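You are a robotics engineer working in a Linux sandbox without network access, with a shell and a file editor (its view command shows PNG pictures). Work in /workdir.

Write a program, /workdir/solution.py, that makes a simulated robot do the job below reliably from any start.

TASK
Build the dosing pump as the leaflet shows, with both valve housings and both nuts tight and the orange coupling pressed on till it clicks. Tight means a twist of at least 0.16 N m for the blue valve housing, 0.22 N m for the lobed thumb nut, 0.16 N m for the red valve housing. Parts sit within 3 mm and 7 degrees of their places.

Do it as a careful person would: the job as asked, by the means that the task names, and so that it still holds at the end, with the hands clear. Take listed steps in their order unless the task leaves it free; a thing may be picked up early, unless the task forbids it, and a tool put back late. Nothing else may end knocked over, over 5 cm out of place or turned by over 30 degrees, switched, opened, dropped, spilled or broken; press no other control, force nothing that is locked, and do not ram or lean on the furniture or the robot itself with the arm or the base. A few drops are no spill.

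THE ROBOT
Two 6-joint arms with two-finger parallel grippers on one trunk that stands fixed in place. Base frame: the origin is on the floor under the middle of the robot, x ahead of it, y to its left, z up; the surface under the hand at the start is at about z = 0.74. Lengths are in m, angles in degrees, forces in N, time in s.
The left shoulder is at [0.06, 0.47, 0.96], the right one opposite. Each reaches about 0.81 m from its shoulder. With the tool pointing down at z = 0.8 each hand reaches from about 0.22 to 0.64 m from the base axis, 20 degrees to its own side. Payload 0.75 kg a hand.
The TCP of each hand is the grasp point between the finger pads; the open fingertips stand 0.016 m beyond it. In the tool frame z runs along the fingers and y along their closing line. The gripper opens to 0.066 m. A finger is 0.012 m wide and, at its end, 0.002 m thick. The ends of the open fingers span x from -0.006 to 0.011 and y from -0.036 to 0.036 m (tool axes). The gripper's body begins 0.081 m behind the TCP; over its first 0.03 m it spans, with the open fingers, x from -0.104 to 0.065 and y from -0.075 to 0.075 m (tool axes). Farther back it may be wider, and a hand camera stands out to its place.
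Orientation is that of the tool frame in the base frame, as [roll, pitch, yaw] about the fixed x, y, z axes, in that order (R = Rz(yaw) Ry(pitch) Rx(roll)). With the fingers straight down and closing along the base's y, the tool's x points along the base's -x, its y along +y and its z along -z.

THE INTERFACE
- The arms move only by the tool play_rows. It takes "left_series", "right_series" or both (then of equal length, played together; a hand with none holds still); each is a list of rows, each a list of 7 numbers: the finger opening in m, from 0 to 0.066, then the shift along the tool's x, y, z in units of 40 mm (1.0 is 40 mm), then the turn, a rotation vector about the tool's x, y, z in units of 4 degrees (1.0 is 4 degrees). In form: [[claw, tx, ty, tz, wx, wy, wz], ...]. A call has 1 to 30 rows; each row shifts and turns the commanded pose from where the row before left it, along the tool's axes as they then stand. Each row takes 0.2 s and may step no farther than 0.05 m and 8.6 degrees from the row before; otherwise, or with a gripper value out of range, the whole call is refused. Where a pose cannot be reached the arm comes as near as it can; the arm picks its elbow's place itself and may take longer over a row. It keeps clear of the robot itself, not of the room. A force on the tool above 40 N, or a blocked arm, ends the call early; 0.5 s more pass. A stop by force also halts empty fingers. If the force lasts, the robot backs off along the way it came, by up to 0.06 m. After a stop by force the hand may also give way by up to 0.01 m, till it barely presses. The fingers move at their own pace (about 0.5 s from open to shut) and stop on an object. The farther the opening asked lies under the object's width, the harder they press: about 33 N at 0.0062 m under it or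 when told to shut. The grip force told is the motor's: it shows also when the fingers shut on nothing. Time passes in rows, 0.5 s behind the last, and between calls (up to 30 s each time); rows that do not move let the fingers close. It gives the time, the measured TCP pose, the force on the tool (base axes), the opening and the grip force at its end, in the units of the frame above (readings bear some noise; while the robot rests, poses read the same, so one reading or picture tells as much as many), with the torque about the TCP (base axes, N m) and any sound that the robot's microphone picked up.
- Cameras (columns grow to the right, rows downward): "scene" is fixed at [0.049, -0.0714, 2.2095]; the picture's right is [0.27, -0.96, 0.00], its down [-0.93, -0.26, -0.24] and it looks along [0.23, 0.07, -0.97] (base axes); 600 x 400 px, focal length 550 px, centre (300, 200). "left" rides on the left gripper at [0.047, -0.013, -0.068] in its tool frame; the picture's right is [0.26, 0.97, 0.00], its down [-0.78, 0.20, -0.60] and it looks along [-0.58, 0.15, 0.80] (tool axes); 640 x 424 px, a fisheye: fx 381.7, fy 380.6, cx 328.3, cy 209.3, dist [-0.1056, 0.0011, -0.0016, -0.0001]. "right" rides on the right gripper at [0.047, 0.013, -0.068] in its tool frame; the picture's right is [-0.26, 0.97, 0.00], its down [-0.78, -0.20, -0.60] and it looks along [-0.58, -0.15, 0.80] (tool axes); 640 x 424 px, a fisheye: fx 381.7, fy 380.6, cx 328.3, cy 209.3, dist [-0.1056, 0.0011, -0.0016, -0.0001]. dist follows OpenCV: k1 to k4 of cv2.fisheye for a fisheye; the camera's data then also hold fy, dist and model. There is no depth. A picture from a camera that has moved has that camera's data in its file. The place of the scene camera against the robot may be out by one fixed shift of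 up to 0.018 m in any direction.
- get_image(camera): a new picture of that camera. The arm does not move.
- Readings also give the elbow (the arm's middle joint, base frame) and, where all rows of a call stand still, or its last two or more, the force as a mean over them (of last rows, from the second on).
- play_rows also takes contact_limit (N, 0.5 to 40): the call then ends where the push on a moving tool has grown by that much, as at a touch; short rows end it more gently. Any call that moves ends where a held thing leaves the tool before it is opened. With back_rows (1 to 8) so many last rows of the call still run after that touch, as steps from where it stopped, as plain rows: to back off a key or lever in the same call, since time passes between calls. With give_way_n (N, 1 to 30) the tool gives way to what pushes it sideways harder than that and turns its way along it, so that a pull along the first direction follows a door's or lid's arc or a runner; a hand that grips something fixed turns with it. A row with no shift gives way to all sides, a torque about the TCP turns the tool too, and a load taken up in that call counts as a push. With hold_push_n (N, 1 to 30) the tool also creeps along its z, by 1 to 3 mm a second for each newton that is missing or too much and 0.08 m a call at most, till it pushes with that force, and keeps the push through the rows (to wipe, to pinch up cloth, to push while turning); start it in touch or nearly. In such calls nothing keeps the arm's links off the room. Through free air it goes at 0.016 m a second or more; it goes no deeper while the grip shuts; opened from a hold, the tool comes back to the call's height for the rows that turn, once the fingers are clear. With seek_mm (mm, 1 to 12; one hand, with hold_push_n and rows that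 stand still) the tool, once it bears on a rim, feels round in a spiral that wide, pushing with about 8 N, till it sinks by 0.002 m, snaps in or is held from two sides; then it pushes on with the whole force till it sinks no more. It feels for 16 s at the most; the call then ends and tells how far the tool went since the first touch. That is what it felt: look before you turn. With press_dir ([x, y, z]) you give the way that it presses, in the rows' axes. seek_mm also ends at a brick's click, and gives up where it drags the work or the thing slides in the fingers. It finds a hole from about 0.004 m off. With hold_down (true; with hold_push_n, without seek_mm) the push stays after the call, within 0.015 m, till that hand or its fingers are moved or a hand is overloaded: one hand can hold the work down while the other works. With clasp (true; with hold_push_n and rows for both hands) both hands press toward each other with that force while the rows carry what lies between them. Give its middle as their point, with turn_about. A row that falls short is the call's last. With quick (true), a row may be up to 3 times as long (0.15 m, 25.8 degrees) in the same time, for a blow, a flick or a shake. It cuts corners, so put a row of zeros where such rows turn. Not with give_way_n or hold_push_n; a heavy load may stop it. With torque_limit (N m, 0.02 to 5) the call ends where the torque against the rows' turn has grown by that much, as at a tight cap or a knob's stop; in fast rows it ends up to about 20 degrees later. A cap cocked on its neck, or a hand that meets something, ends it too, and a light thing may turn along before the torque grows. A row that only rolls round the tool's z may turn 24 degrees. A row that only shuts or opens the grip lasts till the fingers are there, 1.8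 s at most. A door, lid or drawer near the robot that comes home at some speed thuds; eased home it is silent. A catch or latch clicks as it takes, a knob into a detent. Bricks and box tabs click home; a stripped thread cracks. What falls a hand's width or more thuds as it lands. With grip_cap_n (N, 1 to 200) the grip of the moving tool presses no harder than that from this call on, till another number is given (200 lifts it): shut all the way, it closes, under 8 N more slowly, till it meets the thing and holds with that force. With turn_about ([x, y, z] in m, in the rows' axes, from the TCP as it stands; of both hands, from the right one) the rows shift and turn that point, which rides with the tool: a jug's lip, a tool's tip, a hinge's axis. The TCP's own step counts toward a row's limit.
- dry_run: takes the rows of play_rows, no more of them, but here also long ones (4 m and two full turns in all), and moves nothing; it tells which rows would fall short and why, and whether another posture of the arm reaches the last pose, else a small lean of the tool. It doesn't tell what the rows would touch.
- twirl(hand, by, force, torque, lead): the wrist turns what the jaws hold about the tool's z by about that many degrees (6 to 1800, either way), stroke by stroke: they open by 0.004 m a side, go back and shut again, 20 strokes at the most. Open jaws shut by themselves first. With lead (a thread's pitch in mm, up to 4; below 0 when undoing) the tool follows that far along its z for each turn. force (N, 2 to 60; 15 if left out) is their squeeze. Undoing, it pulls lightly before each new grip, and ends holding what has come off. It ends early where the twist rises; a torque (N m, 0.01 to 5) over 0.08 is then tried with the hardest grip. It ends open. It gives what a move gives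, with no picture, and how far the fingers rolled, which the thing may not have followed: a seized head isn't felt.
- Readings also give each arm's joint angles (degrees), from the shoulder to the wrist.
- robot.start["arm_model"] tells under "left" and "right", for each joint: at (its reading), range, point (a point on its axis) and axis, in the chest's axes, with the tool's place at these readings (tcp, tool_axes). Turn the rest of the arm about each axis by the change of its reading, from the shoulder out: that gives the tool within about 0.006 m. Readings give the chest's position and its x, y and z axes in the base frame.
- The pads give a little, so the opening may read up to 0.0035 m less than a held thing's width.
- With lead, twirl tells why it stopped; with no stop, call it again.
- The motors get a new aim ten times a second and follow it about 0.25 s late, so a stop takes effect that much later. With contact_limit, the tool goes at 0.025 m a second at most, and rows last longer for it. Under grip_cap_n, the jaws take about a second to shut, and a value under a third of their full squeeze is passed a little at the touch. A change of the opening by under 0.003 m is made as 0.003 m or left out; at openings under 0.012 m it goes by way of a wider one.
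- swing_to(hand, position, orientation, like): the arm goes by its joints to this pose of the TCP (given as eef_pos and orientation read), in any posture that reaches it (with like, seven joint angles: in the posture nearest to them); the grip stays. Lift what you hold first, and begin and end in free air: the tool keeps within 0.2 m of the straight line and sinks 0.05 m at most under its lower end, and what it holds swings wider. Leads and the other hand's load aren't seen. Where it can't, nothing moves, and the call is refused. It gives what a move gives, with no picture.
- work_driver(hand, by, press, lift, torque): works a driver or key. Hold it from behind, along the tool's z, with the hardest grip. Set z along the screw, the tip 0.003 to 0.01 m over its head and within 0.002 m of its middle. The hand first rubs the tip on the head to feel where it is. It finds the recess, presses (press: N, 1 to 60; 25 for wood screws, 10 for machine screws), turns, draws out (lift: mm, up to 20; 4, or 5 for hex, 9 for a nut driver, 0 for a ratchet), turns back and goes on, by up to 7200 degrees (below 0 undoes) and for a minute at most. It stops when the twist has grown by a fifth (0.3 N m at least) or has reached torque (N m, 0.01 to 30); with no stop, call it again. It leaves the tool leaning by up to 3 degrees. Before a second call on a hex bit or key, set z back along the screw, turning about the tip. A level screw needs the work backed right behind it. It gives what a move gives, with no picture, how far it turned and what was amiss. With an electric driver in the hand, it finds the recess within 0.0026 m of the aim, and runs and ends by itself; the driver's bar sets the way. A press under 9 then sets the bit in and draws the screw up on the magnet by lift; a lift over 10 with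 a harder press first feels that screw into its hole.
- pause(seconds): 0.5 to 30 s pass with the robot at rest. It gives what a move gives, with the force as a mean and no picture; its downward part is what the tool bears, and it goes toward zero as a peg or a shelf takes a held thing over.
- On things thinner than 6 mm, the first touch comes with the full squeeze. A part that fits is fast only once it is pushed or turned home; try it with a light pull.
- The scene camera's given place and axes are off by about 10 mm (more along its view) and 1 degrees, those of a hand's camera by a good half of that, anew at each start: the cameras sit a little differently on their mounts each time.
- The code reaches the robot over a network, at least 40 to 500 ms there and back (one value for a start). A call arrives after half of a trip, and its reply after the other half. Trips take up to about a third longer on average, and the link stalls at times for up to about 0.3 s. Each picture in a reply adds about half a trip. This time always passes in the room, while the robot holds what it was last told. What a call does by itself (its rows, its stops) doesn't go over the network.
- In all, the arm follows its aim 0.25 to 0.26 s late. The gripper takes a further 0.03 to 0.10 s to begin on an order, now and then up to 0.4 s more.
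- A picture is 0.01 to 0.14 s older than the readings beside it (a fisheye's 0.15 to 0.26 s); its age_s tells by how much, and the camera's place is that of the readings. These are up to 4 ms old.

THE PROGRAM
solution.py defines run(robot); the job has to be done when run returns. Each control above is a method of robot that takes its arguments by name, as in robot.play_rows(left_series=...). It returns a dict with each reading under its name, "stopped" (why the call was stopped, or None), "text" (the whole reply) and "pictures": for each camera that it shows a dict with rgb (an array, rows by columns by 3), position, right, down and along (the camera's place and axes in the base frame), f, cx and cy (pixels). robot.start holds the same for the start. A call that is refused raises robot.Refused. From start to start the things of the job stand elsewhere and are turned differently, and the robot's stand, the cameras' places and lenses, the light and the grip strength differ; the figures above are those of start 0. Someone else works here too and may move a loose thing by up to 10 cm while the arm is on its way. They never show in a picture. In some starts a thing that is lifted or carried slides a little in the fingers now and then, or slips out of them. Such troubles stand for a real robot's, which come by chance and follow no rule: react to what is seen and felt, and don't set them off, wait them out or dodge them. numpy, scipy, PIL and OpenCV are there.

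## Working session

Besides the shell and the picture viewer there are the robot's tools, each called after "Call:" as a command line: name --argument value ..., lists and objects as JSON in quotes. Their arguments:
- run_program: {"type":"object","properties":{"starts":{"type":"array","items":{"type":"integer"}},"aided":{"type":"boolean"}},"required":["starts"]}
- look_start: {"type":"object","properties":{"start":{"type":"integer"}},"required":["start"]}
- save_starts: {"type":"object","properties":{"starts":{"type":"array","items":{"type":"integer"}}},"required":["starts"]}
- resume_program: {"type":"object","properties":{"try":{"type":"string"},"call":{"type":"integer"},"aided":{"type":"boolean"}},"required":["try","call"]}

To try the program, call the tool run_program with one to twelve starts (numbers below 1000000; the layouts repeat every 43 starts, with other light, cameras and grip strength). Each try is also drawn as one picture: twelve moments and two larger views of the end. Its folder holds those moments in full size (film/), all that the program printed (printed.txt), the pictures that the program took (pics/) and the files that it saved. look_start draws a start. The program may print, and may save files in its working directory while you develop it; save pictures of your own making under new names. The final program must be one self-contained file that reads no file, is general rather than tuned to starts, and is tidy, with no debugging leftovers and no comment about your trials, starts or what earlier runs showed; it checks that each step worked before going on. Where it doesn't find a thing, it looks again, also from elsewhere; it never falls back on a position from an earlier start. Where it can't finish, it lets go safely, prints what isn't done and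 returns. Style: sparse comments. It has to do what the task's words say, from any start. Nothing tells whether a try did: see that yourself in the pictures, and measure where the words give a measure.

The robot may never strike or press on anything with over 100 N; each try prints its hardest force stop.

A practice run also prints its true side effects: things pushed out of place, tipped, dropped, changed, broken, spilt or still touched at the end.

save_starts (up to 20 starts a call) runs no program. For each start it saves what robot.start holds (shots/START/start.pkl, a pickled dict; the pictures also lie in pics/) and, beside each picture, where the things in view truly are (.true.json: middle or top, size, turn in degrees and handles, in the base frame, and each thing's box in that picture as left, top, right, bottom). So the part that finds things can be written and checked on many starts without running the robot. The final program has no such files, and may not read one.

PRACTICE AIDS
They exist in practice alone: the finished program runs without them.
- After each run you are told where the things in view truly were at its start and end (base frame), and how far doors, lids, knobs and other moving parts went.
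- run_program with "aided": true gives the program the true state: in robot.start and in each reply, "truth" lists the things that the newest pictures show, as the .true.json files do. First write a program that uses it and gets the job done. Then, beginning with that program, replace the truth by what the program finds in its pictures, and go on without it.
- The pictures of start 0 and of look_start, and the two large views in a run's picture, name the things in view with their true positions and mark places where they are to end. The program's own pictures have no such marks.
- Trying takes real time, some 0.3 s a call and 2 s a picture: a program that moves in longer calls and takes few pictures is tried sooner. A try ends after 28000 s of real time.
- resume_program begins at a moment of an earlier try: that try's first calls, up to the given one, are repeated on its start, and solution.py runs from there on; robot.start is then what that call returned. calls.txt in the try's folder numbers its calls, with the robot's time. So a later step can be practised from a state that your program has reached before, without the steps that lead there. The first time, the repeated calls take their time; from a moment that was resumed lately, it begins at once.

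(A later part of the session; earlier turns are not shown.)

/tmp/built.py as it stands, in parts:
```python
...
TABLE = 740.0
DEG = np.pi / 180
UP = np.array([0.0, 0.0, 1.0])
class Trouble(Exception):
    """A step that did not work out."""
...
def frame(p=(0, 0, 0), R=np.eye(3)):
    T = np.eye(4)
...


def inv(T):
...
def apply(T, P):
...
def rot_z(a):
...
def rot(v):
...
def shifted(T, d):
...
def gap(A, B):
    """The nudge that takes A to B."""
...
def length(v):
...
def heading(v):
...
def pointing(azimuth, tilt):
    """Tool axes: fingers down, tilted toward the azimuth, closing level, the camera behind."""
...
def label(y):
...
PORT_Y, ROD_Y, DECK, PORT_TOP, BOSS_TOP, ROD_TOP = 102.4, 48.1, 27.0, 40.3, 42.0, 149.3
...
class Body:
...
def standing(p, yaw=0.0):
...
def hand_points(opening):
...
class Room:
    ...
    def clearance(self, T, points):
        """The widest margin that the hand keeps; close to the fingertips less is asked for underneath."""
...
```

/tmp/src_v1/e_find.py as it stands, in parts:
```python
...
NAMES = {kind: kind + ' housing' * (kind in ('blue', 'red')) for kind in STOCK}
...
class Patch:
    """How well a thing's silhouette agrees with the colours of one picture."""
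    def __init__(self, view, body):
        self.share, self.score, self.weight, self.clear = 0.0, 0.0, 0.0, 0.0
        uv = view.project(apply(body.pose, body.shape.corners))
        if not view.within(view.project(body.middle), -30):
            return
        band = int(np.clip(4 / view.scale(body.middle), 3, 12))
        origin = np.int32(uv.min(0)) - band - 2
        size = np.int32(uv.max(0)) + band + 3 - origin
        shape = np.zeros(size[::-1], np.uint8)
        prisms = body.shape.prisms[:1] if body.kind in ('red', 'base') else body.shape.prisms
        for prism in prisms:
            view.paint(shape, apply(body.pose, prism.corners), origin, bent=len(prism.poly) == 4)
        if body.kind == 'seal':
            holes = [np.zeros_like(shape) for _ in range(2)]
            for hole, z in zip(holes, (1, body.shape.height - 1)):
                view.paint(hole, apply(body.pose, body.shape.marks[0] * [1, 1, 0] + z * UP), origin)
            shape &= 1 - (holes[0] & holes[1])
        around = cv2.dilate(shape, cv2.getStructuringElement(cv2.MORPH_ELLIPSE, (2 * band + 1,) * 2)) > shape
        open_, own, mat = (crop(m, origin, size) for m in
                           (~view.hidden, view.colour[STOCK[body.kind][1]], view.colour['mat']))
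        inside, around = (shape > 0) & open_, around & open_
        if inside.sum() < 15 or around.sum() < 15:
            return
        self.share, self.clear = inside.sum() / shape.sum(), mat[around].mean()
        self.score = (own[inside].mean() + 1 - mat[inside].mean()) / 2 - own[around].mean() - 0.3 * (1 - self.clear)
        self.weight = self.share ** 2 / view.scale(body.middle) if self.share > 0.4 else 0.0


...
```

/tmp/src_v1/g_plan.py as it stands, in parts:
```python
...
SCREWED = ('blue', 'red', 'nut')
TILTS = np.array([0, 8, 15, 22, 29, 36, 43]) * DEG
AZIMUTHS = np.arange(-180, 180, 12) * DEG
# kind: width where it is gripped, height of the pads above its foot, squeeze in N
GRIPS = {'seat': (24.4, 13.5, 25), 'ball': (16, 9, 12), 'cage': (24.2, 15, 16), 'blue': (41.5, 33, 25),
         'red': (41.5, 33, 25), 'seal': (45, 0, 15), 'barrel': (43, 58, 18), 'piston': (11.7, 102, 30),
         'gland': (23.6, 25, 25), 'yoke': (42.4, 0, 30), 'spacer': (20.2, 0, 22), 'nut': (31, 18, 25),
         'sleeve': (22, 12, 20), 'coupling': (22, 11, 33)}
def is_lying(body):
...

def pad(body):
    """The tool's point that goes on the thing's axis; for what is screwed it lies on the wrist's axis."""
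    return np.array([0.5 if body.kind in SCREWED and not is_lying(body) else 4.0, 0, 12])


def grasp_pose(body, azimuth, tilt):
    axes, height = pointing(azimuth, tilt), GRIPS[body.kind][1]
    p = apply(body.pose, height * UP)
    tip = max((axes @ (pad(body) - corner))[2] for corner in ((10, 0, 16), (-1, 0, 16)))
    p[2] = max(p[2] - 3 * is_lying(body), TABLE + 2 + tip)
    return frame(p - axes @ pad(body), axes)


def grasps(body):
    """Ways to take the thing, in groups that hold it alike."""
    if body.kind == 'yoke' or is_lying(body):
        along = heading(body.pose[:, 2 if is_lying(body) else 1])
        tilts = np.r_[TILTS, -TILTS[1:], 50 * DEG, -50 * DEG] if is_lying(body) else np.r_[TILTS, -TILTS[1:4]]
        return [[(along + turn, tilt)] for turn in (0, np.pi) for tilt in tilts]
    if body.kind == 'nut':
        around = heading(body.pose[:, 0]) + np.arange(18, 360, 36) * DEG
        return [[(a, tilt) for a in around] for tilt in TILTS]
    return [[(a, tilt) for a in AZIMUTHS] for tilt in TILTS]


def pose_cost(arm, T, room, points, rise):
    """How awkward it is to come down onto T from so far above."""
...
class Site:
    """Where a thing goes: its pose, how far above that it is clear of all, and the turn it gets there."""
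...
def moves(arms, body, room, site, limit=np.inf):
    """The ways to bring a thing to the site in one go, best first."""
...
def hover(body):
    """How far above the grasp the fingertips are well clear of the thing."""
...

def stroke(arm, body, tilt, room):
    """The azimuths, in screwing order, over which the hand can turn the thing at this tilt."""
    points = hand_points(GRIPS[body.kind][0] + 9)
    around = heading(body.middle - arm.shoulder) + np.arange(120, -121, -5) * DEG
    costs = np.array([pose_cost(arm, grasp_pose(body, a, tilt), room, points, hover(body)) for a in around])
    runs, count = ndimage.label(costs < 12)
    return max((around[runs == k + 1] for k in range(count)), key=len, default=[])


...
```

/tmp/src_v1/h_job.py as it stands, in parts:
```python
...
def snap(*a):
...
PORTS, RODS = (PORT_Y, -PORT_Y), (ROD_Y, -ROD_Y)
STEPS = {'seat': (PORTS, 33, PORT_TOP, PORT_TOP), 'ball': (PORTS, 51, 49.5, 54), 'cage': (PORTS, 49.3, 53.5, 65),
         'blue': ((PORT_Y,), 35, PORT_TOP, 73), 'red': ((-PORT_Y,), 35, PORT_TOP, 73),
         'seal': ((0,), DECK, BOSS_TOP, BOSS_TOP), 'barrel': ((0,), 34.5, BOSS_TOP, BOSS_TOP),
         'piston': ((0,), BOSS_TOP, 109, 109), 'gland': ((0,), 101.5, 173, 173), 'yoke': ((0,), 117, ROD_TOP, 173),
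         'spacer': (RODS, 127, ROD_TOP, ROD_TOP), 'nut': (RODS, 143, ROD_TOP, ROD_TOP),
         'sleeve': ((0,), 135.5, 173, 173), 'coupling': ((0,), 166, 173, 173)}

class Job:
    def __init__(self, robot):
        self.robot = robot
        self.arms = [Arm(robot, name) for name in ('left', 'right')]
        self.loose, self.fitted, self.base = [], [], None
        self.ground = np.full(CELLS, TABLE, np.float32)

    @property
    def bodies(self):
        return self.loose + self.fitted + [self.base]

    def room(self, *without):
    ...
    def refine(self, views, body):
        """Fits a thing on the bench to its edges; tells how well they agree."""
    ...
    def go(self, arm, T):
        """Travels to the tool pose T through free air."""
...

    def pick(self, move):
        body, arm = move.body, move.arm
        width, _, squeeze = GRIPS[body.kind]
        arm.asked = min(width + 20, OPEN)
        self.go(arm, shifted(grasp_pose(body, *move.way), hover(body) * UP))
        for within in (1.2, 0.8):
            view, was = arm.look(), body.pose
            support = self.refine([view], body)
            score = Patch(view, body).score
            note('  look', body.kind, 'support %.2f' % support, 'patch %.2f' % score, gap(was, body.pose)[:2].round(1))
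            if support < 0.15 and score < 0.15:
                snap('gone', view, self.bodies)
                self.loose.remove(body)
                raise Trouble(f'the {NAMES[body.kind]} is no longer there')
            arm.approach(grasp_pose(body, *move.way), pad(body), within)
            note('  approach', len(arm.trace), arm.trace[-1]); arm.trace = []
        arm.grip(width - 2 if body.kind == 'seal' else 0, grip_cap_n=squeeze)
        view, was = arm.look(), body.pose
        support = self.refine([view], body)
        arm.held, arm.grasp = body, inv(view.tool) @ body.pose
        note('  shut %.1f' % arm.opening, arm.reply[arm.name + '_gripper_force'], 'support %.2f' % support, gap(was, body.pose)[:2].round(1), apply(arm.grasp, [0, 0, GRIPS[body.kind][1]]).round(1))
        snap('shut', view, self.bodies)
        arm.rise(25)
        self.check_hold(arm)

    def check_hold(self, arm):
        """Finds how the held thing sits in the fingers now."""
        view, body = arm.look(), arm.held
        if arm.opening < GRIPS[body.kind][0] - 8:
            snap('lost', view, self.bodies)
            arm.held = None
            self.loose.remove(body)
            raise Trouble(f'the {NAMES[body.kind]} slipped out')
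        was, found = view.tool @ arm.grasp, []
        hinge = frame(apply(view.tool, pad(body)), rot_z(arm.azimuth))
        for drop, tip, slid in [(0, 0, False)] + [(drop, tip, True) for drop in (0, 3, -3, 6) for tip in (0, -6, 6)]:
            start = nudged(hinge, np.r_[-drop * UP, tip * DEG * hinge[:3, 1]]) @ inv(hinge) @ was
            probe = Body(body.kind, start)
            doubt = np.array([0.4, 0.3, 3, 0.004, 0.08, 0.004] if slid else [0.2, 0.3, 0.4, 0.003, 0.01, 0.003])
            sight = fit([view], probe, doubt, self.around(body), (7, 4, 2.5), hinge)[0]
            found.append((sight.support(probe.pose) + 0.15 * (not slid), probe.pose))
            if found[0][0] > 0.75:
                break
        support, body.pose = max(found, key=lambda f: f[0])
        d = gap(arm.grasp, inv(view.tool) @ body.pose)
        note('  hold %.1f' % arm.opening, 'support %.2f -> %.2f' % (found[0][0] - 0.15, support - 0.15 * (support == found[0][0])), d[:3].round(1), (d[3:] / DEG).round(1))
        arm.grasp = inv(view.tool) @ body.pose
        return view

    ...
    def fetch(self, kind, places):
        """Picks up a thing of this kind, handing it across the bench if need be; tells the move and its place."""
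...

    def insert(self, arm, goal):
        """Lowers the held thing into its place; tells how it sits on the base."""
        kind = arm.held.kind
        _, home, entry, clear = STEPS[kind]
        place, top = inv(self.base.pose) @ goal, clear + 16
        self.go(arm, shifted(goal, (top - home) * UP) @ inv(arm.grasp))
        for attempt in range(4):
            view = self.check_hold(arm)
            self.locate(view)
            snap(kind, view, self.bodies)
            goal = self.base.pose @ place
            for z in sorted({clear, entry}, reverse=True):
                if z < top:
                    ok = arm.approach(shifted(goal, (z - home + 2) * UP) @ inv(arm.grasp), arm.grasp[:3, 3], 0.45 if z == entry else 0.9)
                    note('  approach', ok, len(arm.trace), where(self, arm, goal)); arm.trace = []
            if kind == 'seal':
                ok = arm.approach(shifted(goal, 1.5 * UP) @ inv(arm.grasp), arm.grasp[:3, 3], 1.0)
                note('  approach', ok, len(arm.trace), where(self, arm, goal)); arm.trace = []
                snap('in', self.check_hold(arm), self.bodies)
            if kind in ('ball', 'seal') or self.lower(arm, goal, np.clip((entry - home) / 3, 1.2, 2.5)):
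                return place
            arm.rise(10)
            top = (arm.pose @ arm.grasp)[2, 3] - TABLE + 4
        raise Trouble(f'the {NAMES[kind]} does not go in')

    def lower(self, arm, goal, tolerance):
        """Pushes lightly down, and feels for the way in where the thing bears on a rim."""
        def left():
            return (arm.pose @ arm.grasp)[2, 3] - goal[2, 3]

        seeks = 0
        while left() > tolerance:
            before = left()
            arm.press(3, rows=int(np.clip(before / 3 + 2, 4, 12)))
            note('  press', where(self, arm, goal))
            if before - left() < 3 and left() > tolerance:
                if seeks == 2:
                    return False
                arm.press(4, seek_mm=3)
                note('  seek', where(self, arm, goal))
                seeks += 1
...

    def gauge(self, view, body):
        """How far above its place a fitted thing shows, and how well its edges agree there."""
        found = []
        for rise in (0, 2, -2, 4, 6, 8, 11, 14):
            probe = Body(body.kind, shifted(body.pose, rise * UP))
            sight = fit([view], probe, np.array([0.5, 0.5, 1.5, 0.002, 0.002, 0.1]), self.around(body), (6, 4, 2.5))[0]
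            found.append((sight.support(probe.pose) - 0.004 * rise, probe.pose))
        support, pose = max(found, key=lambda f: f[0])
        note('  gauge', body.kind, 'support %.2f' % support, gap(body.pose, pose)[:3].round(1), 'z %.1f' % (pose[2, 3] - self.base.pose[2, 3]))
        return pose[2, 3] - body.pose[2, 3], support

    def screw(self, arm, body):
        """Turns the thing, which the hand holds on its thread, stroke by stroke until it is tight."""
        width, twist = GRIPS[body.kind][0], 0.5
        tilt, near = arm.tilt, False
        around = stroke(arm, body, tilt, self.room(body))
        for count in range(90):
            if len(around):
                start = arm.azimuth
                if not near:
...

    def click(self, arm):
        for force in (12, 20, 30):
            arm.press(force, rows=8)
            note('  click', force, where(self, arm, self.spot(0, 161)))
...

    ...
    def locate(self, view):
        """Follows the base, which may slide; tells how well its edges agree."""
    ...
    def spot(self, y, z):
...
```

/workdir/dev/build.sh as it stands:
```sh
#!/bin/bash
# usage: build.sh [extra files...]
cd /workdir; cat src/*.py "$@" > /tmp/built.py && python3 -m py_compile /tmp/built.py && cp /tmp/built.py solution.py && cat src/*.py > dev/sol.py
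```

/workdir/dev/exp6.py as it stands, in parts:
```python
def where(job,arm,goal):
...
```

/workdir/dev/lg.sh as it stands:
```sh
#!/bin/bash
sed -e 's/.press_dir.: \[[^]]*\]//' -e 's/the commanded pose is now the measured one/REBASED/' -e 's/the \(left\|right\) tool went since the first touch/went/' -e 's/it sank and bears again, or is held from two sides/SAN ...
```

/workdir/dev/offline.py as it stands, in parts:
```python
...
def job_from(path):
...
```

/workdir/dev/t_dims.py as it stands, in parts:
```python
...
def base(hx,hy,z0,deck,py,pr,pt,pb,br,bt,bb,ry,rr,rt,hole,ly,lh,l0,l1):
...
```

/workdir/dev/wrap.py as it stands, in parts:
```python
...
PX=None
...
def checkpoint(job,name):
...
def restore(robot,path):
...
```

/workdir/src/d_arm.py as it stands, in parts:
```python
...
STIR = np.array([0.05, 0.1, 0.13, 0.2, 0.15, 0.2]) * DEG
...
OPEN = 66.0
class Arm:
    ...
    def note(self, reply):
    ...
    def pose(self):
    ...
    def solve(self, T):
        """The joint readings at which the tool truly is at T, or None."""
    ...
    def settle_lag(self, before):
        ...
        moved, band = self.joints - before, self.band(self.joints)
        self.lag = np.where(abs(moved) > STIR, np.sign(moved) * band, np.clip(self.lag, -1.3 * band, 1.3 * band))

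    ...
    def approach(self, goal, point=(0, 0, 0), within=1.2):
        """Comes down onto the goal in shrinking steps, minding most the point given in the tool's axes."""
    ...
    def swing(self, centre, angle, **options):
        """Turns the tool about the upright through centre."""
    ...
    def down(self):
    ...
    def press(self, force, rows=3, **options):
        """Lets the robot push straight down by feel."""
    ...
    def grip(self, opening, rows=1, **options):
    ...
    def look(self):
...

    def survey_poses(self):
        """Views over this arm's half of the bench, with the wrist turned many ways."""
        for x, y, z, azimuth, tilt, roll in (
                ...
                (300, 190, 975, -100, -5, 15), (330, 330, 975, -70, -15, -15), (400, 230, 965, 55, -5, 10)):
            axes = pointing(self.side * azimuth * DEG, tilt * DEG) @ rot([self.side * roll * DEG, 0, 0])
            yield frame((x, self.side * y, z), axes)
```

```bash
cd /workdir; cat runs/027_start44/log.txt
```

```text
True 4 [ 1.   3.9 -7.2] [ 0.5  1.  -4.1] [ 0.2 -0.2 -1.7] [-0.1 -0.3 -0.5] [ 0.3 -0.1 -0.2] | press [ 0.2 -0.4 -9.2] [ 0.1 -0.1 -0. ] rise [-0.8 -1.3 26.6]
True 5 [  0.5  -1.9 -17.9] [ -0.4  -1.9 -11.3] [-0.4 -1.2 -6.8] [-0.1  0.1 -2.5] [ 0.4 -0.1 -0.5] [ 0.1 -0.3 -0. ] | press [-0.1 -0.5 -8.5] [0. 0. 0.] rise [-0.9 -0.5 26.7]
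True 5 [  2.3   3.5 -18.7] [ -1.   -0.1 -14.7] [-0.3  0.6 -5.1] [-0.8 -0.4 -1.8] [0.7 0.  0.6] [-0.1  0.2  0.3] | press [ 0.3  0.3 -7.3] [ 0.1 -0.1 -0. ] rise [-0.9 -0.7 25.5]
True 5 [ -0.8   0.7 -17.6] [ -0.8  -0.  -12.1] [-0.7 -0.1 -7.4] [ 0.2 -0.2 -1.7] [0.4 0.  0.4] [ 0.1 -0.2 -0.1] | press [ 0.9  0.9 -7.4] [ 0.1 -0.2 -0. ] rise [-0.4  0.  25.8]
True 5 [  1.3  -1.3 -18. ] [ -0.4  -0.4 -14.6] [1.  1.2 8.8] [1.  1.  9.7] [ 0.7  1.  10.9] [ 0.8 -0.9  0.1] | press [ 0.8  0.8 -7.3] [ 0.1 -0.1 -0. ] rise [-0.5 -0.4 36.1]

True 5 [  2.1   1.1 -15.9] [ 0.4  0.6 -8.1] [-0.4  0.2 -2.2] [-0.4  0.3 -0.7] [-0.4  0.2  0.1] [-0.2  0.2  0. ] | press [  0.    0.1 -11. ] [ 0. -0. -0.] rise [-1.5 -1.3 30.6]
True 4 [ -0.    0.4 -19.5] [ -1.5  -1.1 -14.9] [-1.  -0.6 -6.4] [ 0.1  0.8 -0.6] [ 0.2 -0.1  0.1] | press [ 0.6  0.4 -9.4] [ 0.  -0.1  0.1] rise [-1.  -0.7 26.5]
True 6 [  1.    2.3 -17.7] [ -0.2   1.1 -12.8] [-0.2  0.3 -8.2] [-0.3  0.1 -3.4] [-0.6 -0.3 -0.7] [-0.1  0.3  1.5] [0.  0.2 0.4] | press [-0.4  0.4 -9.5] [0.1 0.  0.1] rise [-0.6 -0.7 31. ]
True 5 [  1.7  -0.6 -20. ] [ -0.1  -0.9 -12.5] [ 0.2 -0.2 -4.7] [-0.3  1.3 -0. ] [-0.2  1.   1.5] [ 0.   0.2 -0. ] | press [ 0.8  1.  -7.5] [ 0.3 -0.1 -0. ] rise [-0.2 -1.6 25.9]
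True 6 [ -1.9   1.7 -16.9] [ -1.6  -0.1 -11.9] [-0.2  1.  -6.5] [-0.  -0.6 -4.2] [ 1.1 -0.9 -0.7] [ 0.5  0.3 -0.1] [0.  0.3 0. ] | press [ 1.   0.1 -8.5] [-0.1  0.1 -0.2] rise [-0.8 -0.6 26.8]

True 5 [ -0.8   1.  -18.6] [-0.4  0.  -8.3] [ 0.5 -0.4 -3.7] [ 0.3 -0.8 -1.1] [0.7 0.2 0.8] [-0.1  0.1  0.1] | press [ 0.2 -0.3 -4.8] [-0.   0.  -0.1] rise [-0.5 -0.5 22.8]
True 5 [  2.9   3.  -17.2] [ -0.3  -0.1 -12.4] [ 0.3  0.5 -4.2] [ 0.3  0.3 -1.1] [0.1 0.1 0.5] [-0.2  0.1  0. ] | press [ 0.1  0.6 -4.1] [ 0.1 -0.   0.1] rise [-0.3  0.  22.9]
True 7 [ -5.7  -4.7 -18.3] [ -2.3  -2.8 -11.9] [-0.2 -1.3 -6.4] [-0.4  0.4 -3.6] [-0.9  0.3 -0.9] [0.9 0.8 1. ] [1.1 0.8 1.2] [ 0.2 -0.3  0.2] | press [ 1.3  0.7 -3.4] [ 0.2 -0.1  0. ] rise [-1.  -0.1 23.3]
True 5 [  4.7   2.4 -18.7] [  0.7   0.1 -12.9] [ 1.   0.6 -4.9] [ 0.2  0.4 -1.9] [-0.   0.  -0.3] [-0.3  0.4 -0.1] | press [ 0.4  0.2 -4.8] [0.  0.1 0. ] rise [-0.7 -0.6 22.9]
True 6 [  0.9   1.4 -18.4] [ -1.5  -0.4 -13.3] [-0.6  0.1 -5. ] [ 0.1  0.6 -1.5] [ 0.1  0.5 -0.9] [-0.3  0.2  0.7] [-0.2  0.1 -0.1] | press [ 0.4  0.6 -4.3] [-0.  -0.1 -0. ] rise [-1.  -0.2 23.3]

True 4 [  2.    0.7 -11. ] [ 1.6 -0.1 -4.9] [ 1.3 -0.4 -1.6] [ 0.1 -0.1 -0.1] [0.1 0.1 0. ] | press [ 0.7  0.2 -9.9] [ 0.2 -0.  -0.1] rise [-0.9 -0.2 26.7]
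True 5 [ -3.4   4.7 -16.9] [ -2.1   1.  -15.2] [-0.6  0.4 -4.8] [-0.3 -0.2 -2.9] [ 0.6  0.  -0.5] [-0.1  0.2 -0.1] | press [  0.    0.3 -10.9] [ 0.  -0.1 -0. ] rise [-1.2 -0.7 28. ]
True 5 [  3.4  -1.6 -17.6] [  1.3  -1.5 -12.6] [ 0.2 -1.  -5.9] [ 0.3 -0.2 -2.1] [-0.3  0.7  0.2] [-0.   0.1  0.1] | press [ -0.2  -0.2 -10.4] [ 0.  -0.   0.1] rise [ 0.2 -0.2 28.5]
True 6 [ -2.   -2.4 -17.9] [ -1.4  -1.3 -12.6] [-0.3 -0.5 -5.2] [-0.1 -0.5 -2.4] [ 0.2  0.  -0.7] [-0.  -0.3  0.6] [ 0.3 -0.1  0.1] | press [  0.1  -0.1 -11.1] [ 0.2  0.1 -0.1] rise [-1.6  0.3 30.2]
True 5 [  2.6   2.1 -18.5] [  0.4   1.1 -14.2] [-0.7  0.  -6.1] [-0.1  0.4 -1. ] [-0.   0.4 -0.6] [-0.1 -0.   0.1] | press [  0.1   0.2 -11.5] [-0.1 -0.  -0. ] rise [-1.7 -0.7 28.5]
```

```bash
cd /workdir; python3 - <<'EOF'
s=open('src/d_arm.py').read()
s=s.replace("""        self.lag = np.where(abs(moved) > STIR, np.sign(moved) * band, np.clip(self.lag, -1.3 * band, 1.3 * band))""",
"""        stirred = abs(moved) > STIR * np.where(moved * self.lag < 0, 4, 1)
        self.lag = np.where(stirred, np.sign(moved) * band, np.clip(self.lag, -1.3 * band, 1.3 * band))""")
s=s.replace('''    def survey_poses(self):
        """Views over this arm's half of the bench, with the wrist turned many ways."""''','''    def survey_poses(self, variant=0):
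        """Views over this arm's half of the bench, with the wrist turned many ways."""
        dx, dy, turn = ((0, 0, 0), (-45, 40, 35), (25, -45, -30))[variant % 3]''')
s=s.replace('''            axes = pointing(self.side * azimuth * DEG, tilt * DEG) @ rot([self.side * roll * DEG, 0, 0])
            yield frame((x, self.side * y, z), axes)''','''            axes = pointing(self.side * (azimuth + turn) * DEG, tilt * DEG) @ rot([self.side * roll * DEG, 0, 0])
            T = frame((x + dx, self.side * (y + dy), z), axes)
            if self.solve(T) is not None:
                yield T''')
open('src/d_arm.py','w').write(s)

s=open('src/g_plan.py').read()
a=s.index("def stroke(arm, body, tilt, room):")
s=s[:a]+'''def turnable(arm, body, tilt, room, azimuths):
    points = hand_points(GRIPS[body.kind][0] + 9)
    return np.array([pose_cost(arm, grasp_pose(body, a, tilt), room, points, hover(body)) < 12 for a in azimuths])


def first_stroke(arm, body, room):
    """How far the hand can turn the thing on from the grip it has."""
    free = turnable(arm, body, arm.tilt, room, arm.azimuth - np.arange(5, 200, 5) * DEG)
    return max(np.cumprod(free).sum(), 6) * 5 * DEG


def best_stroke(arms, body, room):
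    """The arm, tilt, first azimuth and angle that turn the thing farthest in one grip."""
    found = []
    for arm in arms:
        around = heading(body.middle - arm.shoulder) + np.arange(120, -121, -5) * DEG
        for tilt in TILTS:
            runs, count = ndimage.label(turnable(arm, body, tilt, room, around))
            for run in (around[runs == k + 1] for k in range(count)):
                worth = min(len(run), 30 + len(run) / 4) / (1 + (tilt / (22 * DEG)) ** 2)
                found.append((worth, arm, tilt, run[0], run[0] - run[-1]))
    found = [f for f in found if f[4] > 15 * DEG]
    if not found:
        raise Trouble(f'no room to turn the {NAMES[body.kind]}')
    return max(found, key=lambda f: f[0])[1:]
'''
s=s.replace("'nut': (31, 18, 25)","'nut': (32, 18, 25)")
open('src/g_plan.py','w').write(s)

s=open('src/e_find.py').read()
s=s.replace("self.share, self.score, self.weight, self.clear = 0.0, 0.0, 0.0, 0.0","self.share = self.score = self.weight = self.clear = self.own = 0.0")
s=s.replace("""        self.share, self.clear = inside.sum() / shape.sum(), mat[around].mean()
        self.score = (own[inside].mean() + 1""","""        self.share, self.clear, self.own = inside.sum() / shape.sum(), mat[around].mean(), own[inside].mean()
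        self.score = (self.own + 1""")
open('src/e_find.py','w').write(s)

s=open('src/h_job.py').read()
a=s.index("    def pick(self, move):"); b=s.index("    def check_hold(self, arm):")
s=s[:a]+'''    def pick(self, move):
        body, arm = move.body, move.arm
        width, _, squeeze = GRIPS[body.kind]
        arm.asked = min(width + 20, OPEN)
        self.go(arm, shifted(grasp_pose(body, *move.way), hover(body) * UP))
        view, was = arm.look(), body.pose
        support = self.refine([view], body)
        score = Patch(view, body).score
        note('  look', body.kind, 'support %.2f' % support, 'patch %.2f' % score, gap(was, body.pose)[:2].round(1))
        if support < 0.15 and score < 0.15:
            snap('gone', view, self.bodies)
            self.loose.remove(body)
            raise Trouble(f'the {NAMES[body.kind]} is no longer there')
        arm.approach(grasp_pose(body, *move.way), pad(body))
        note('  approach', len(arm.trace), arm.trace[-1]); arm.trace = []
        if body.kind == 'seal':
            arm.press(1, rows=2)
            note('  touch', gap(grasp_pose(body, *move.way), arm.pose)[:3].round(1))
        arm.grip(width - 5 if body.kind == 'seal' else 0, grip_cap_n=squeeze)
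        view, was = arm.look(), body.pose
        support = self.refine([view], body)
        arm.held, arm.grasp = body, inv(view.tool) @ body.pose
        note('  shut %.1f' % arm.opening, arm.reply[arm.name + '_gripper_force'], 'support %.2f' % support, gap(was, body.pose)[:2].round(1), apply(arm.grasp, [0, 0, GRIPS[body.kind][1]]).round(1))
        snap('shut', view, self.bodies)
        arm.rise(25)
        self.check_hold(arm)

'''+s[b:]
a=s.index("    def insert(self, arm, goal):"); b=s.index("    def gauge(self, view, body):")
s=s[:a]+'''    def insert(self, arm, goal):
        """Lowers the held thing into its place; tells how it sits on the base."""
        kind = arm.held.kind
        _, home, entry, clear = STEPS[kind]
        place, top = inv(self.base.pose) @ goal, clear + 16
        self.go(arm, shifted(goal, (top - home) * UP) @ inv(arm.grasp))
        for attempt in range(4):
            view = self.check_hold(arm)
            self.locate(view)
            snap(kind, view, self.bodies)
            goal = self.base.pose @ place
            for z in sorted({clear, entry}, reverse=True):
                if z < top:
                    ok = arm.approach(shifted(goal, (z - home + 2) * UP) @ inv(arm.grasp), arm.grasp[:3, 3], 0.8)
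                    note('  approach', ok, len(arm.trace), where(self, arm, goal)); arm.trace = []
            if kind in ('ball', 'seal') or self.lower(arm, goal, entry - home):
                return place
            arm.rise(max(entry + 12 - self.level(arm), 12) if kind in SCREWED else 12)
            top = self.level(arm) + 4
        raise Trouble(f'the {NAMES[kind]} does not go in')

    def level(self, arm):
        return (arm.pose @ arm.grasp)[2, 3] - self.base.pose[2, 3]

    def lower(self, arm, goal, depth):
        """Pushes lightly down, and feels for the way in where the thing bears on a rim."""
        def off():
            return gap(goal, arm.pose @ arm.grasp)

        seeks, tolerance = 0, np.clip(depth / 3, 1.2, 2.5)
        while off()[2] > tolerance:
            before = off()[2]
            arm.press(3, rows=int(np.clip(before / 3 + 2, 4, 14)))
            note('  press', where(self, arm, goal))
            if off()[2] > max(tolerance, before - 3):
                if seeks == 2:
                    return False
                arm.press(4, seek_mm=3)
                note('  seek', where(self, arm, goal))
                seeks, tolerance = seeks + 1, min(0.6 * depth, 2.8)
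            if length(off()[:2]) > (4.5 if off()[2] > depth - 4 else 8):
                return False
            if off()[2] <= tolerance:
                view = self.check_hold(arm)
                snap('in', view, self.bodies)
        return True

'''+s[b:]
a=s.index("    def screw(self, arm, body):"); b=s.index("    def click(self, arm):")
s=s[:a]+'''    def stroke(self, arm, body, angle, near, push):
        """Turns the held thing on, in small steps once it is near tight; tells the greatest twist."""
        start, twist = arm.azimuth, 0.0
        if not near:
            options = dict(hold_push_n=3, press_dir=arm.down()) if push else {}
            done = arm.swing(body.middle, -angle, rest=2, torque_limit=0.25, **options)
            twist = arm.moment[2] if done else max(arm.moment[2], 0.25)
            note('  stroke %.0f' % ((start - arm.azimuth) % (2 * np.pi) / DEG), arm.force, arm.moment, '%.1f' % arm.opening)
        if near or twist > NEAR_TIGHT:
            arm.grip(0, grip_cap_n=200)
            twist = 0.0
            while twist < TIGHT and (start - arm.azimuth + 0.5) % (2 * np.pi) - 0.5 < angle - 3 * DEG:
                arm.swing(body.middle, -5 * DEG, rest=2)
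                twist = max(twist, arm.moment[2])
                note('  tighten %.1f' % ((start - arm.azimuth) % (2 * np.pi) / DEG), arm.force, arm.moment, '%.1f' % arm.opening)
        return twist

    def screw(self, arm, body):
        """Turns the thing, which the hand holds on its thread, stroke by stroke until it is tight."""
        width, _, squeeze = GRIPS[body.kind]
        turned_so_far = first_stroke(arm, body, self.room(body))
        twist = self.stroke(arm, body, turned_so_far, False, True)
        arm.grip(width + 9)
        arm.rise(hover(body))
        arm, tilt, start, angle = best_stroke(self.arms, body, self.room(body))
        note('  strokes', arm.name, tilt / DEG, start / DEG, angle / DEG)
        arm.asked = width + 9
        self.go(arm, shifted(grasp_pose(body, start, tilt), hover(body) * UP))
        while turned_so_far < 4000 * DEG:
            view = arm.look()
            self.locate(view)
            rise, support = self.gauge(view, body)
            if support > 0.5:
                body.pose = shifted(body.pose, np.clip(rise, -2, 2) * UP)
            snap('tw', view, self.bodies)
            arm.approach(grasp_pose(body, start, tilt), pad(body), 1.4); note('  approach', len(arm.trace), arm.trace[-1]); arm.trace = []
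            arm.grip(0, grip_cap_n=squeeze)
            if arm.opening < width - 8:
                self.fitted.remove(body)
                raise Trouble(f'the {NAMES[body.kind]} has come off')
            twist = self.stroke(arm, body, angle, twist > NEAR_TIGHT, turned_so_far < 400 * DEG)
            turned_so_far += angle
            arm.grip(width + 9)
            if twist >= TIGHT:
                note('  tight after %.0f' % (turned_so_far / DEG))
                return arm
            arm.swing(body.middle, (start - arm.azimuth + 0.3) % (2 * np.pi) - 0.3)
        raise Trouble(f'the {NAMES[body.kind]} does not get tight')

'''+s[b:]
s=s.replace("'nut': (RODS, 143,","'nut': (RODS, 146.3,")
s=s.replace("\n\nclass Job:","NEAR_TIGHT, TIGHT = 0.22, 0.5\n\n\nclass Job:",1)
open('src/h_job.py','w').write(s)
EOF
cat > dev/m.py <<'EOF'
def run(robot):
    job=restore(robot,'/workdir/runs/022_start0/ck_red.pkl')
    move,y=job.fetch('seal',[0]); arm=move.arm
    place=job.insert(arm,move.goal); goal=job.base.pose@place
    checkpoint(job,'above')
    snap('a',arm.look(),job.bodies)
    for z in (12,8,3):
        ok=arm.approach(shifted(goal,z*UP)@inv(arm.grasp),arm.grasp[:3,3],0.8); note(ok,where(job,arm,goal)); arm.held.pose=arm.pose@arm.grasp
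        snap('b',arm.look(),job.bodies)
    arm.grip(49)
    snap('c',arm.look(),job.bodies)
    arm.rise(25); arm.held.pose=goal
    snap('d',arm.look(),job.bodies)
EOF
dev/build.sh dev/wrap.py dev/exp6.py dev/m.py
```

```text
(no output)
```

Call:
resume_program --try "022_start0" --call 765 --aided true

```text
start 0: the program ran to its end; ended at 1216 s after 43 calls; force stops 0; side effects: none; picture: runs/028_start0/film.png
truly, at the start (base frame, m): valve seat middle [0.314, -0.034, 0.75], turned -112.0 degrees; ball cage middle [0.251, -0.158, 0.751], turned 132.0 degrees; brass spacer middle [0.586, -0.173, 0.745], turned 118.0 degrees; valve seat middle [0.463, 0.46, 0.75], turned 104.0 degrees; valve ball middle [0.328, -0.109, 0.748], turned 100.0 degrees; ball cage middle [0.594, 0.192, 0.751], turned -46.0 degrees; brass spacer middle [0.267, -0.231, 0.745], turned -31.0 degrees; barrel seal middle [0.598, 0.082, 0.744], turned -136.0 degrees; pump barrel middle [0.355, 0.393, 0.777], turned -92.0 degrees; pump piston middle [0.57, -0.07, 0.805], turned 78.0 degrees; rod gland middle [0.466, -0.273, 0.757], turned 128.0 degrees; pump yoke middle [0.287, -0.443, 0.745], turned 44.0 degrees; stroke sleeve middle [0.399, -0.301, 0.751], turned 3.0 degrees; blue valve housing middle [0.427, 0.316, 0.765], turned 36.0 degrees; lobed thumb nut middle [0.438, -0.411, 0.752], turned 111.0 degrees; red valve housing middle [0.463, 0.238, 0.761], turned 49.0 degrees
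truly, at the end (base frame, m): brass spacer middle [0.586, -0.173, 0.745], turned 118.0 degrees; brass spacer middle [0.267, -0.231, 0.745], turned -31.0 degrees; barrel seal middle [0.587, 0.003, 0.744], turned -112.0 degrees; pump barrel middle [0.355, 0.393, 0.777], turned -92.0 degrees; pump piston middle [0.57, -0.07, 0.805], turned 78.0 degrees; rod gland middle [0.466, -0.273, 0.757], turned 128.0 degrees; pump yoke middle [0.287, -0.443, 0.745], turned 44.0 degrees; stroke sleeve middle [0.399, -0.301, 0.751], turned 3.0 degrees; blue valve housing middle [0.43, 0.051, 0.794], turned -2.0 degrees; lobed thumb nut middle [0.438, -0.411, 0.752], turned 111.0 degrees; red valve housing middle [0.427, -0.153, 0.803], turned 57.0 degrees; lobed thumb nut middle [0.336, -0.253, 0.752], turned -10.0 degrees; rod coupling middle [0.3, -0.177, 0.752], turned 109.0 degrees; pump block middle [0.429, -0.051, 0.814], turned -91.0 degrees; ball rest middle [0.395, 0.175, 0.744], turned -90.0 degrees; leaflet middle [0.762, 0.011, 0.873], turned -86.0 degrees
```

```bash
cd /workdir; dev/lg.sh 028_start0; python3 dev/mont.py 3 1 n runs/028_start0/o_*
```

```text
 765 MOVE seal left cost 13.0 [-60.  43.] at [597.  79. 744.] to [428. -53. 767.]
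 770   look seal support 0.50 patch 0.84 [0.2 0.8]
 775   approach 6 [-0.4 -0.6  0.4 -0.1  0.1 -0.2]
 776   touch [ 0.   0.8 -1.4]
 778   shut 38.9 0.9 support 0.36 [ 2.2 -1.9] [ 9.2  0.  19.5]
 781   hold 38.6 support 0.15 -> 0.33 [ 1.5 -0.1  2.1] [ 0.1 -3.2 -0. ]
 784   hold 38.4 support 0.21 -> 0.21 [-0.3  0.1 -0.3] [-0.  -0.2  0. ]
 784   base support 0.77 n 958 [-1.   0.5  0.9] yaw -1.1
 789   approach True 6 off [-0.5 -0.2 14.7] tilt [0.3 0.4 0.1] F [-4.5  9.6  1.2] t 1198.4
 789 CHECKPOINT above t 1198.4
 794 True off [ 0.2  0.1 11.6] tilt [0.1 0.1 0.1] F [-1.4  5.   1.2] t 1203.0
 797 True off [0.4 0.6 7.9] tilt [0.2 0.1 0.2] F [-1.6  4.   1. ] t 1205.5
 802 True off [0.6 0.5 2.3] tilt [ 0.1 -0.1 -0. ] F [ 1.4 -2.6  2.1] t 1210.2
```

View /tmp/a.png

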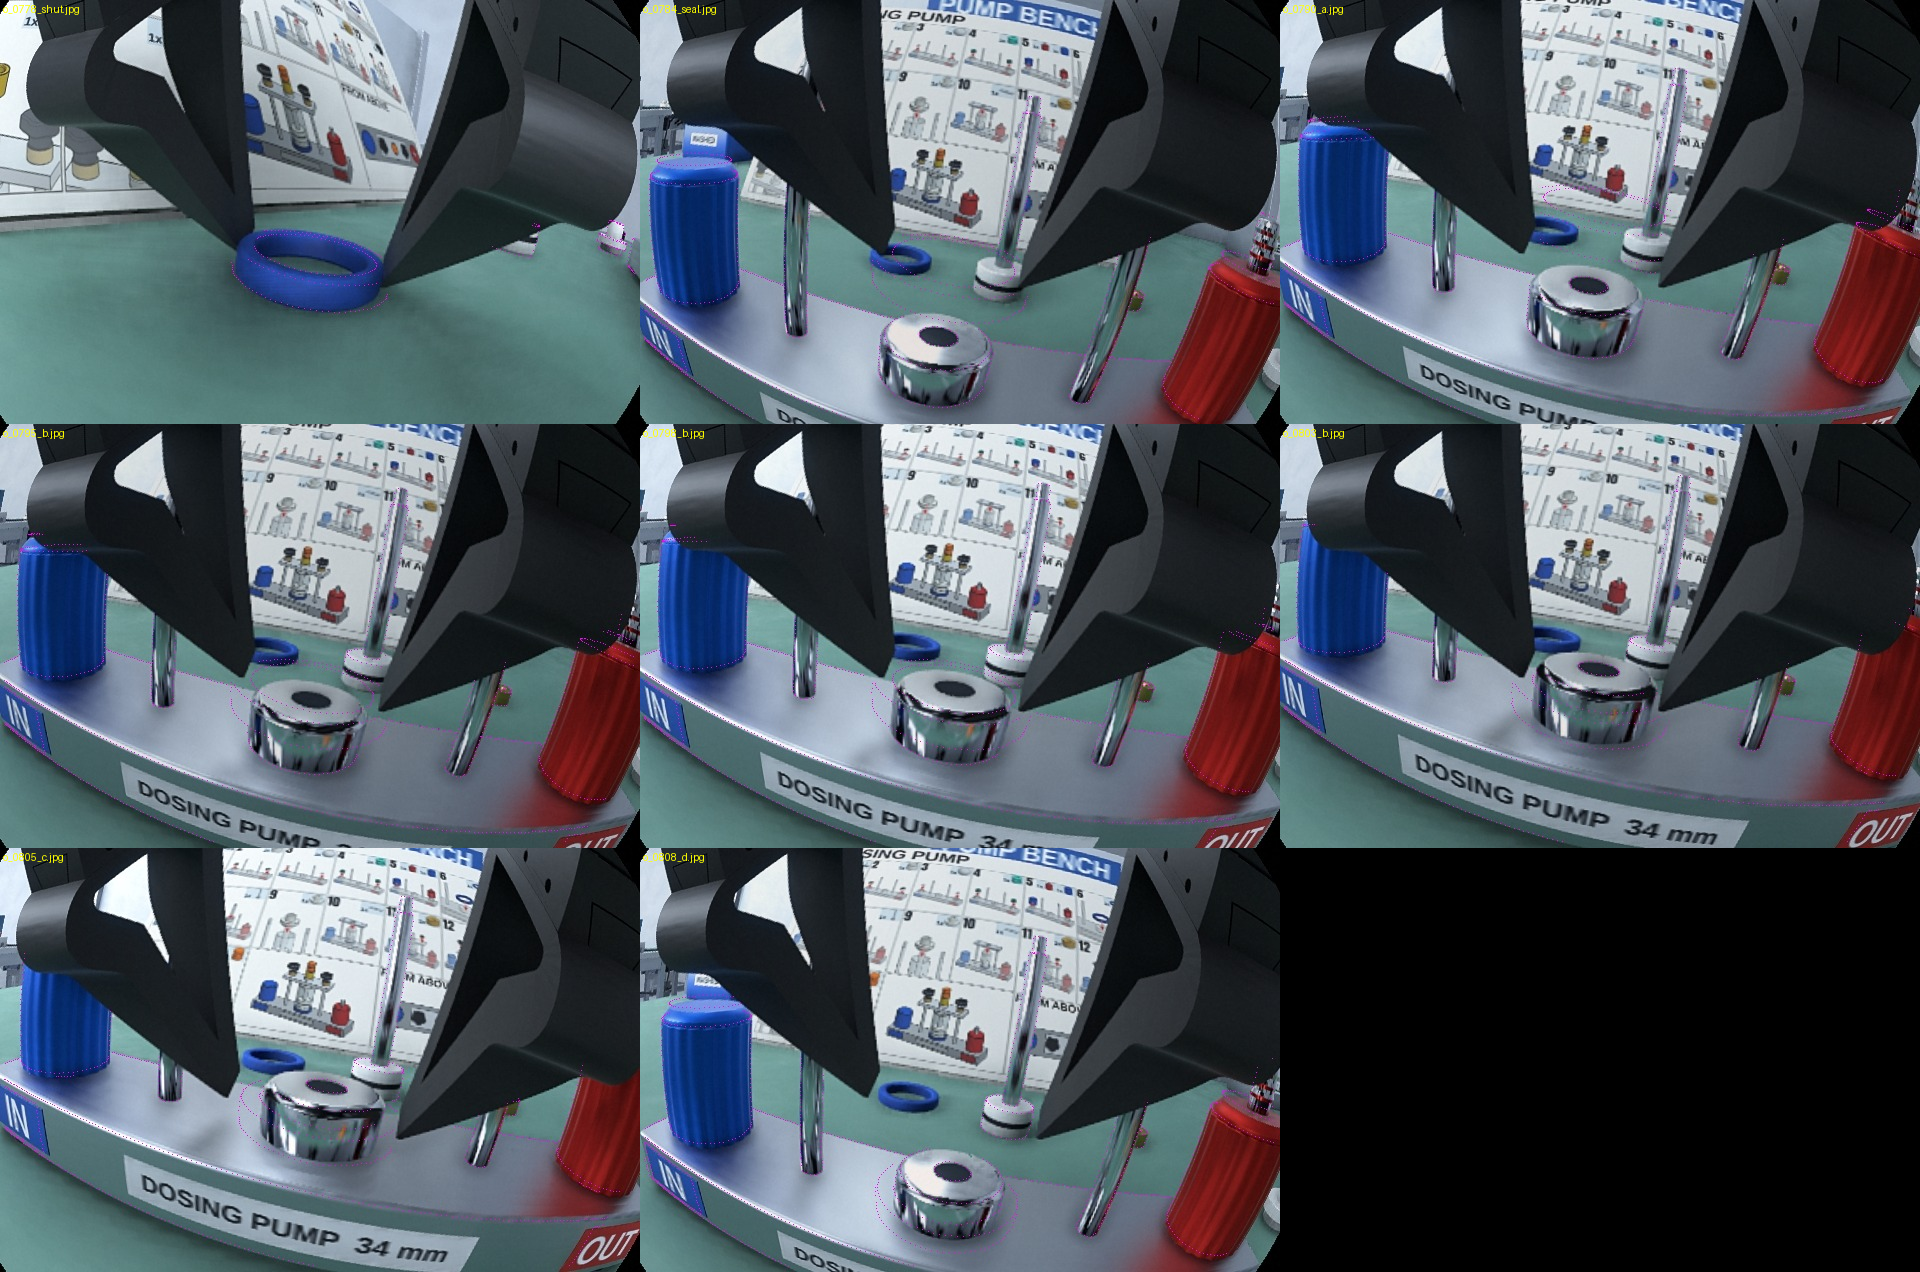

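```bash
cd /workdir; python3 - <<'EOF'
s=open('src/g_plan.py').read()
s=s.replace("'seal': (45, 0, 15)","'seal': (5.3, 0, 15)")
a=s.index("def pad(body):"); b=s.index("def grasps(body):")
s=s[:a]+'''def pad(body):
    """The middle of the grip in the tool's axes; for what is screwed it lies on the wrist's axis."""
    if body.kind == 'seal':
        return np.array([7.0, 0, 14])
    return np.array([0.5 if body.kind in SCREWED and not is_lying(body) else 4.0, 0, 12])


def grasp_pose(body, azimuth, tilt, aside=0.0):
    axes, height = pointing(azimuth, tilt), GRIPS[body.kind][1]
    p = apply(body.pose, height * UP) + aside * axes[:, 1]
    tip = max((axes @ (pad(body) - corner))[2] for corner in ((10, 0, 16), (-1, 0, 16)))
    p[2] = max(p[2] - 3 * is_lying(body), TABLE + 2 + tip)
    return frame(p - axes @ pad(body), axes)


'''+s[b:]
s=s.replace("""    return [[(a, tilt) for a in AZIMUTHS] for tilt in TILTS]
""","""    asides = (SEAL_WALL, -SEAL_WALL) if body.kind == 'seal' else (0,)
    return [[(a, tilt, aside) for a in AZIMUTHS] for tilt in TILTS for aside in asides]
""")
s=s.replace("AZIMUTHS = np.arange(-180, 180, 12) * DEG\n","AZIMUTHS = np.arange(-180, 180, 12) * DEG\nSEAL_WALL = 19.9\n")
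open('src/g_plan.py','w').write(s)
s=open('src/h_job.py').read()
s=s.replace("""        if body.kind == 'seal':
            arm.press(1, rows=2)
            note('  touch', gap(grasp_pose(body, *move.way), arm.pose)[:3].round(1))
        arm.grip(width - 5 if body.kind == 'seal' else 0, grip_cap_n=squeeze)""","""        arm.grip(0, grip_cap_n=squeeze)""")
s=s.replace("'seal': ((0,), DECK, BOSS_TOP, BOSS_TOP)","'seal': ((0,), 41.5, BOSS_TOP, BOSS_TOP)")
s=s.replace("if arm.opening < GRIPS[body.kind][0] - 8:","if not grips(arm, body):")
s=s.replace("if arm.opening < width - 8:","if not grips(arm, body):")
s=s.replace("\n\nclass Job:",'''

def grips(arm, body):
    width = GRIPS[body.kind][0]
    return arm.opening > max(width - 8, 0.4 * width)


class Job:''',1)
open('src/h_job.py','w').write(s)
EOF
dev/build.sh; cat > /tmp/p.py <<'EOF'
import sys; sys.path.insert(0,'dev')
from offline import *
job=job_from('runs/022_start0/ck_red.pkl')
seal=[b for b in job.loose if b.kind=='seal'][0]; room=job.room(seal)
pts=hand_points(13)
for side in (1,-1):
    print('side',side)
    for t in (0,8,15,22,29,36,43):
        row=[]
        for az in range(-90,91,6):
            g=inv(grasp_pose(seal,0,t*DEG,side*19.9))@seal.pose
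            T=job.spot(0,41.5)@frame(R=rot_z(az*DEG))@inv(grasp_pose(Body('seal',standing((0,0))),0,t*DEG,side*19.9))@standing((0,0)) if 0 else shifted(grasp_pose(Body('seal',standing(job.base.pose[:3,3])),az*DEG,t*DEG,side*19.9),41.5*UP)
            row.append(room.clearance(T,pts))
        print('%2d'%t,' '.join('%2d'%r for r in row))
site=Site(job.spot(0,41.5),0.5,job.room())
for m in moves(job.arms,seal,room,site)[:5]: print(m.arm.name,round(m.cost,1),np.array(m.way[:2])/DEG,m.way[2])
EOF
python3 /tmp/p.py
```

```text
side 1
 0  0  0  0  0  0  0  0  0  0  0  0  0  0  0  0  0  0  0  0  0  0  0  0  0  0  0  0  0  0  0  0
 8  0  0  0  0  0  0  0  0  0  0  0  0  0  0  0  0  0  0  0  0  0  0  0  0  0  1  1  1  0  0  0
15  0  0  0  0  0  0  0  0  0  0  0  0  0  0  0  0  0  0  0  0  0  0  0  0  0  0  0  0  0  0  0
22  0  0  0  0  0  0  0  0  0  0  0  0  0  0  0  0  0  0  0  0  0  0  0  0  0  0  0  0  0  0  0
29  0  0  0  0  0  0  0  0  0  0  0  0  0  0  0  0  0  0  0  0  0  0  0  0  0  0  0  0  0  0  0
36  0  0  0  0  0  0  0  0  0  0  0  0  0  0  0  1  5  5  0  0  0  0  0  0  0  0  0  0  0  0  0
43  0  0  0  0  0  0  0  0  0  0  0  0  0  0  1  5  8  8 12  5  1  0  0  0  0  0  0  0  0  0  0
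side -1
 0  0  0  0  0  0  0  0  0  0  0  0  0  0  0  0  0  0  0  0  0  0  0  0  0  0  0  0  0  0  0  0
 8  0  0  1  1  1  0  0  0  0  0  0  0  0  0  0  0  0  0  0  0  0  0  0  0  0  0  0  0  0  0  0
15  0  0  0  0  0  0  0  0  0  0  0  0  0  0  0  0  0  0  0  0  0  0  0  0  0  0  0  0  0  0  0
22  0  0  0  0  0  0  0  0  0  0  0  0  0  0  0  0  0  0  0  0  0  0  0  0  0  0  0  0  0  0  0
29  0  0  0  0  0  0  0  0  0  0  0  0  0  0  0  0  0  0  0  0  0  0  0  0  0  0  0  0  0  0  0
36  0  0  0  0  0  0  0  0  0  0  0  0  1  5  1  0  0  0  0  0  0  0  0  0  0  0  0  0  0  0  0
43  0  0  0  0  0  0  0  0  0  0  1  8  8  8  5  5  1  0  0  0  0  0  0  0  0  0  0  0  0  0  0
left 10.5 [-84.  43.] -19.9
left 10.7 [-12.  43.] 19.9
left 10.9 [-36.  36.] 19.9
```

```bash
cd /workdir; cat > dev/m.py <<'EOF'
def run(robot):
    job=restore(robot,'/workdir/runs/022_start0/ck_red.pkl')
    move,y=job.fetch('seal',[0]); arm=move.arm
    place=job.insert(arm,move.goal); goal=job.base.pose@place
    checkpoint(job,'above')
    snap('a',arm.look(),job.bodies)
    ok=arm.approach(shifted(goal,-2*UP)@inv(arm.grasp),arm.grasp[:3,3],0.8); note(ok,where(job,arm,goal)); arm.held.pose=arm.pose@arm.grasp
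    snap('b',arm.look(),job.bodies)
    arm.press(1,rows=2); note(where(job,arm,goal)); arm.held.pose=arm.pose@arm.grasp
    snap('b',arm.look(),job.bodies)
    arm.grip(14)
    snap('c',arm.look(),job.bodies)
    arm.rise(25); arm.held.pose=job.spot(0,DECK)
    snap('d',arm.look(),job.bodies)
    note([t for t in PX.truth if 'seal' in t['name']])
EOF
dev/build.sh dev/wrap.py dev/exp6.py dev/m.py
```

```text
(no output)
```

Call:
resume_program --try "022_start0" --call 765 --aided true

```text
start 0: the program ran to its end; ended at 1204 s after 31 calls; force stops 0; side effects: none; picture: runs/029_start0/film.png
truly, at the start (base frame, m): valve seat middle [0.314, -0.034, 0.75], turned -112.0 degrees; ball cage middle [0.251, -0.158, 0.751], turned 132.0 degrees; brass spacer middle [0.586, -0.173, 0.745], turned 118.0 degrees; valve seat middle [0.463, 0.46, 0.75], turned 104.0 degrees; valve ball middle [0.328, -0.109, 0.748], turned 100.0 degrees; ball cage middle [0.594, 0.192, 0.751], turned -46.0 degrees; brass spacer middle [0.267, -0.231, 0.745], turned -31.0 degrees; barrel seal middle [0.598, 0.082, 0.744], turned -136.0 degrees; pump barrel middle [0.355, 0.393, 0.777], turned -92.0 degrees; pump piston middle [0.57, -0.07, 0.805], turned 78.0 degrees; rod gland middle [0.466, -0.273, 0.757], turned 128.0 degrees; pump yoke middle [0.287, -0.443, 0.745], turned 44.0 degrees; stroke sleeve middle [0.399, -0.301, 0.751], turned 3.0 degrees; blue valve housing middle [0.427, 0.316, 0.765], turned 36.0 degrees; lobed thumb nut middle [0.438, -0.411, 0.752], turned 111.0 degrees; red valve housing middle [0.463, 0.238, 0.761], turned 49.0 degrees
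truly, at the end (base frame, m): brass spacer middle [0.586, -0.173, 0.745], turned 118.0 degrees; brass spacer middle [0.267, -0.231, 0.745], turned -31.0 degrees; barrel seal middle [0.428, -0.051, 0.779], turned -67.0 degrees; pump barrel middle [0.355, 0.393, 0.777], turned -92.0 degrees; pump piston middle [0.57, -0.07, 0.805], turned 78.0 degrees; rod gland middle [0.466, -0.273, 0.757], turned 128.0 degrees; pump yoke middle [0.287, -0.443, 0.745], turned 44.0 degrees; stroke sleeve middle [0.399, -0.301, 0.751], turned 3.0 degrees; blue valve housing middle [0.43, 0.051, 0.794], turned -2.0 degrees; lobed thumb nut middle [0.438, -0.411, 0.752], turned 111.0 degrees; red valve housing middle [0.427, -0.153, 0.803], turned 57.0 degrees; lobed thumb nut middle [0.336, -0.253, 0.752], turned -10.0 degrees; rod coupling middle [0.3, -0.177, 0.752], turned 109.0 degrees; pump block middle [0.429, -0.051, 0.814], turned -91.0 degrees; ball rest middle [0.395, 0.175, 0.744], turned -90.0 degrees; leaflet middle [0.762, 0.011, 0.873], turned -86.0 degrees
```

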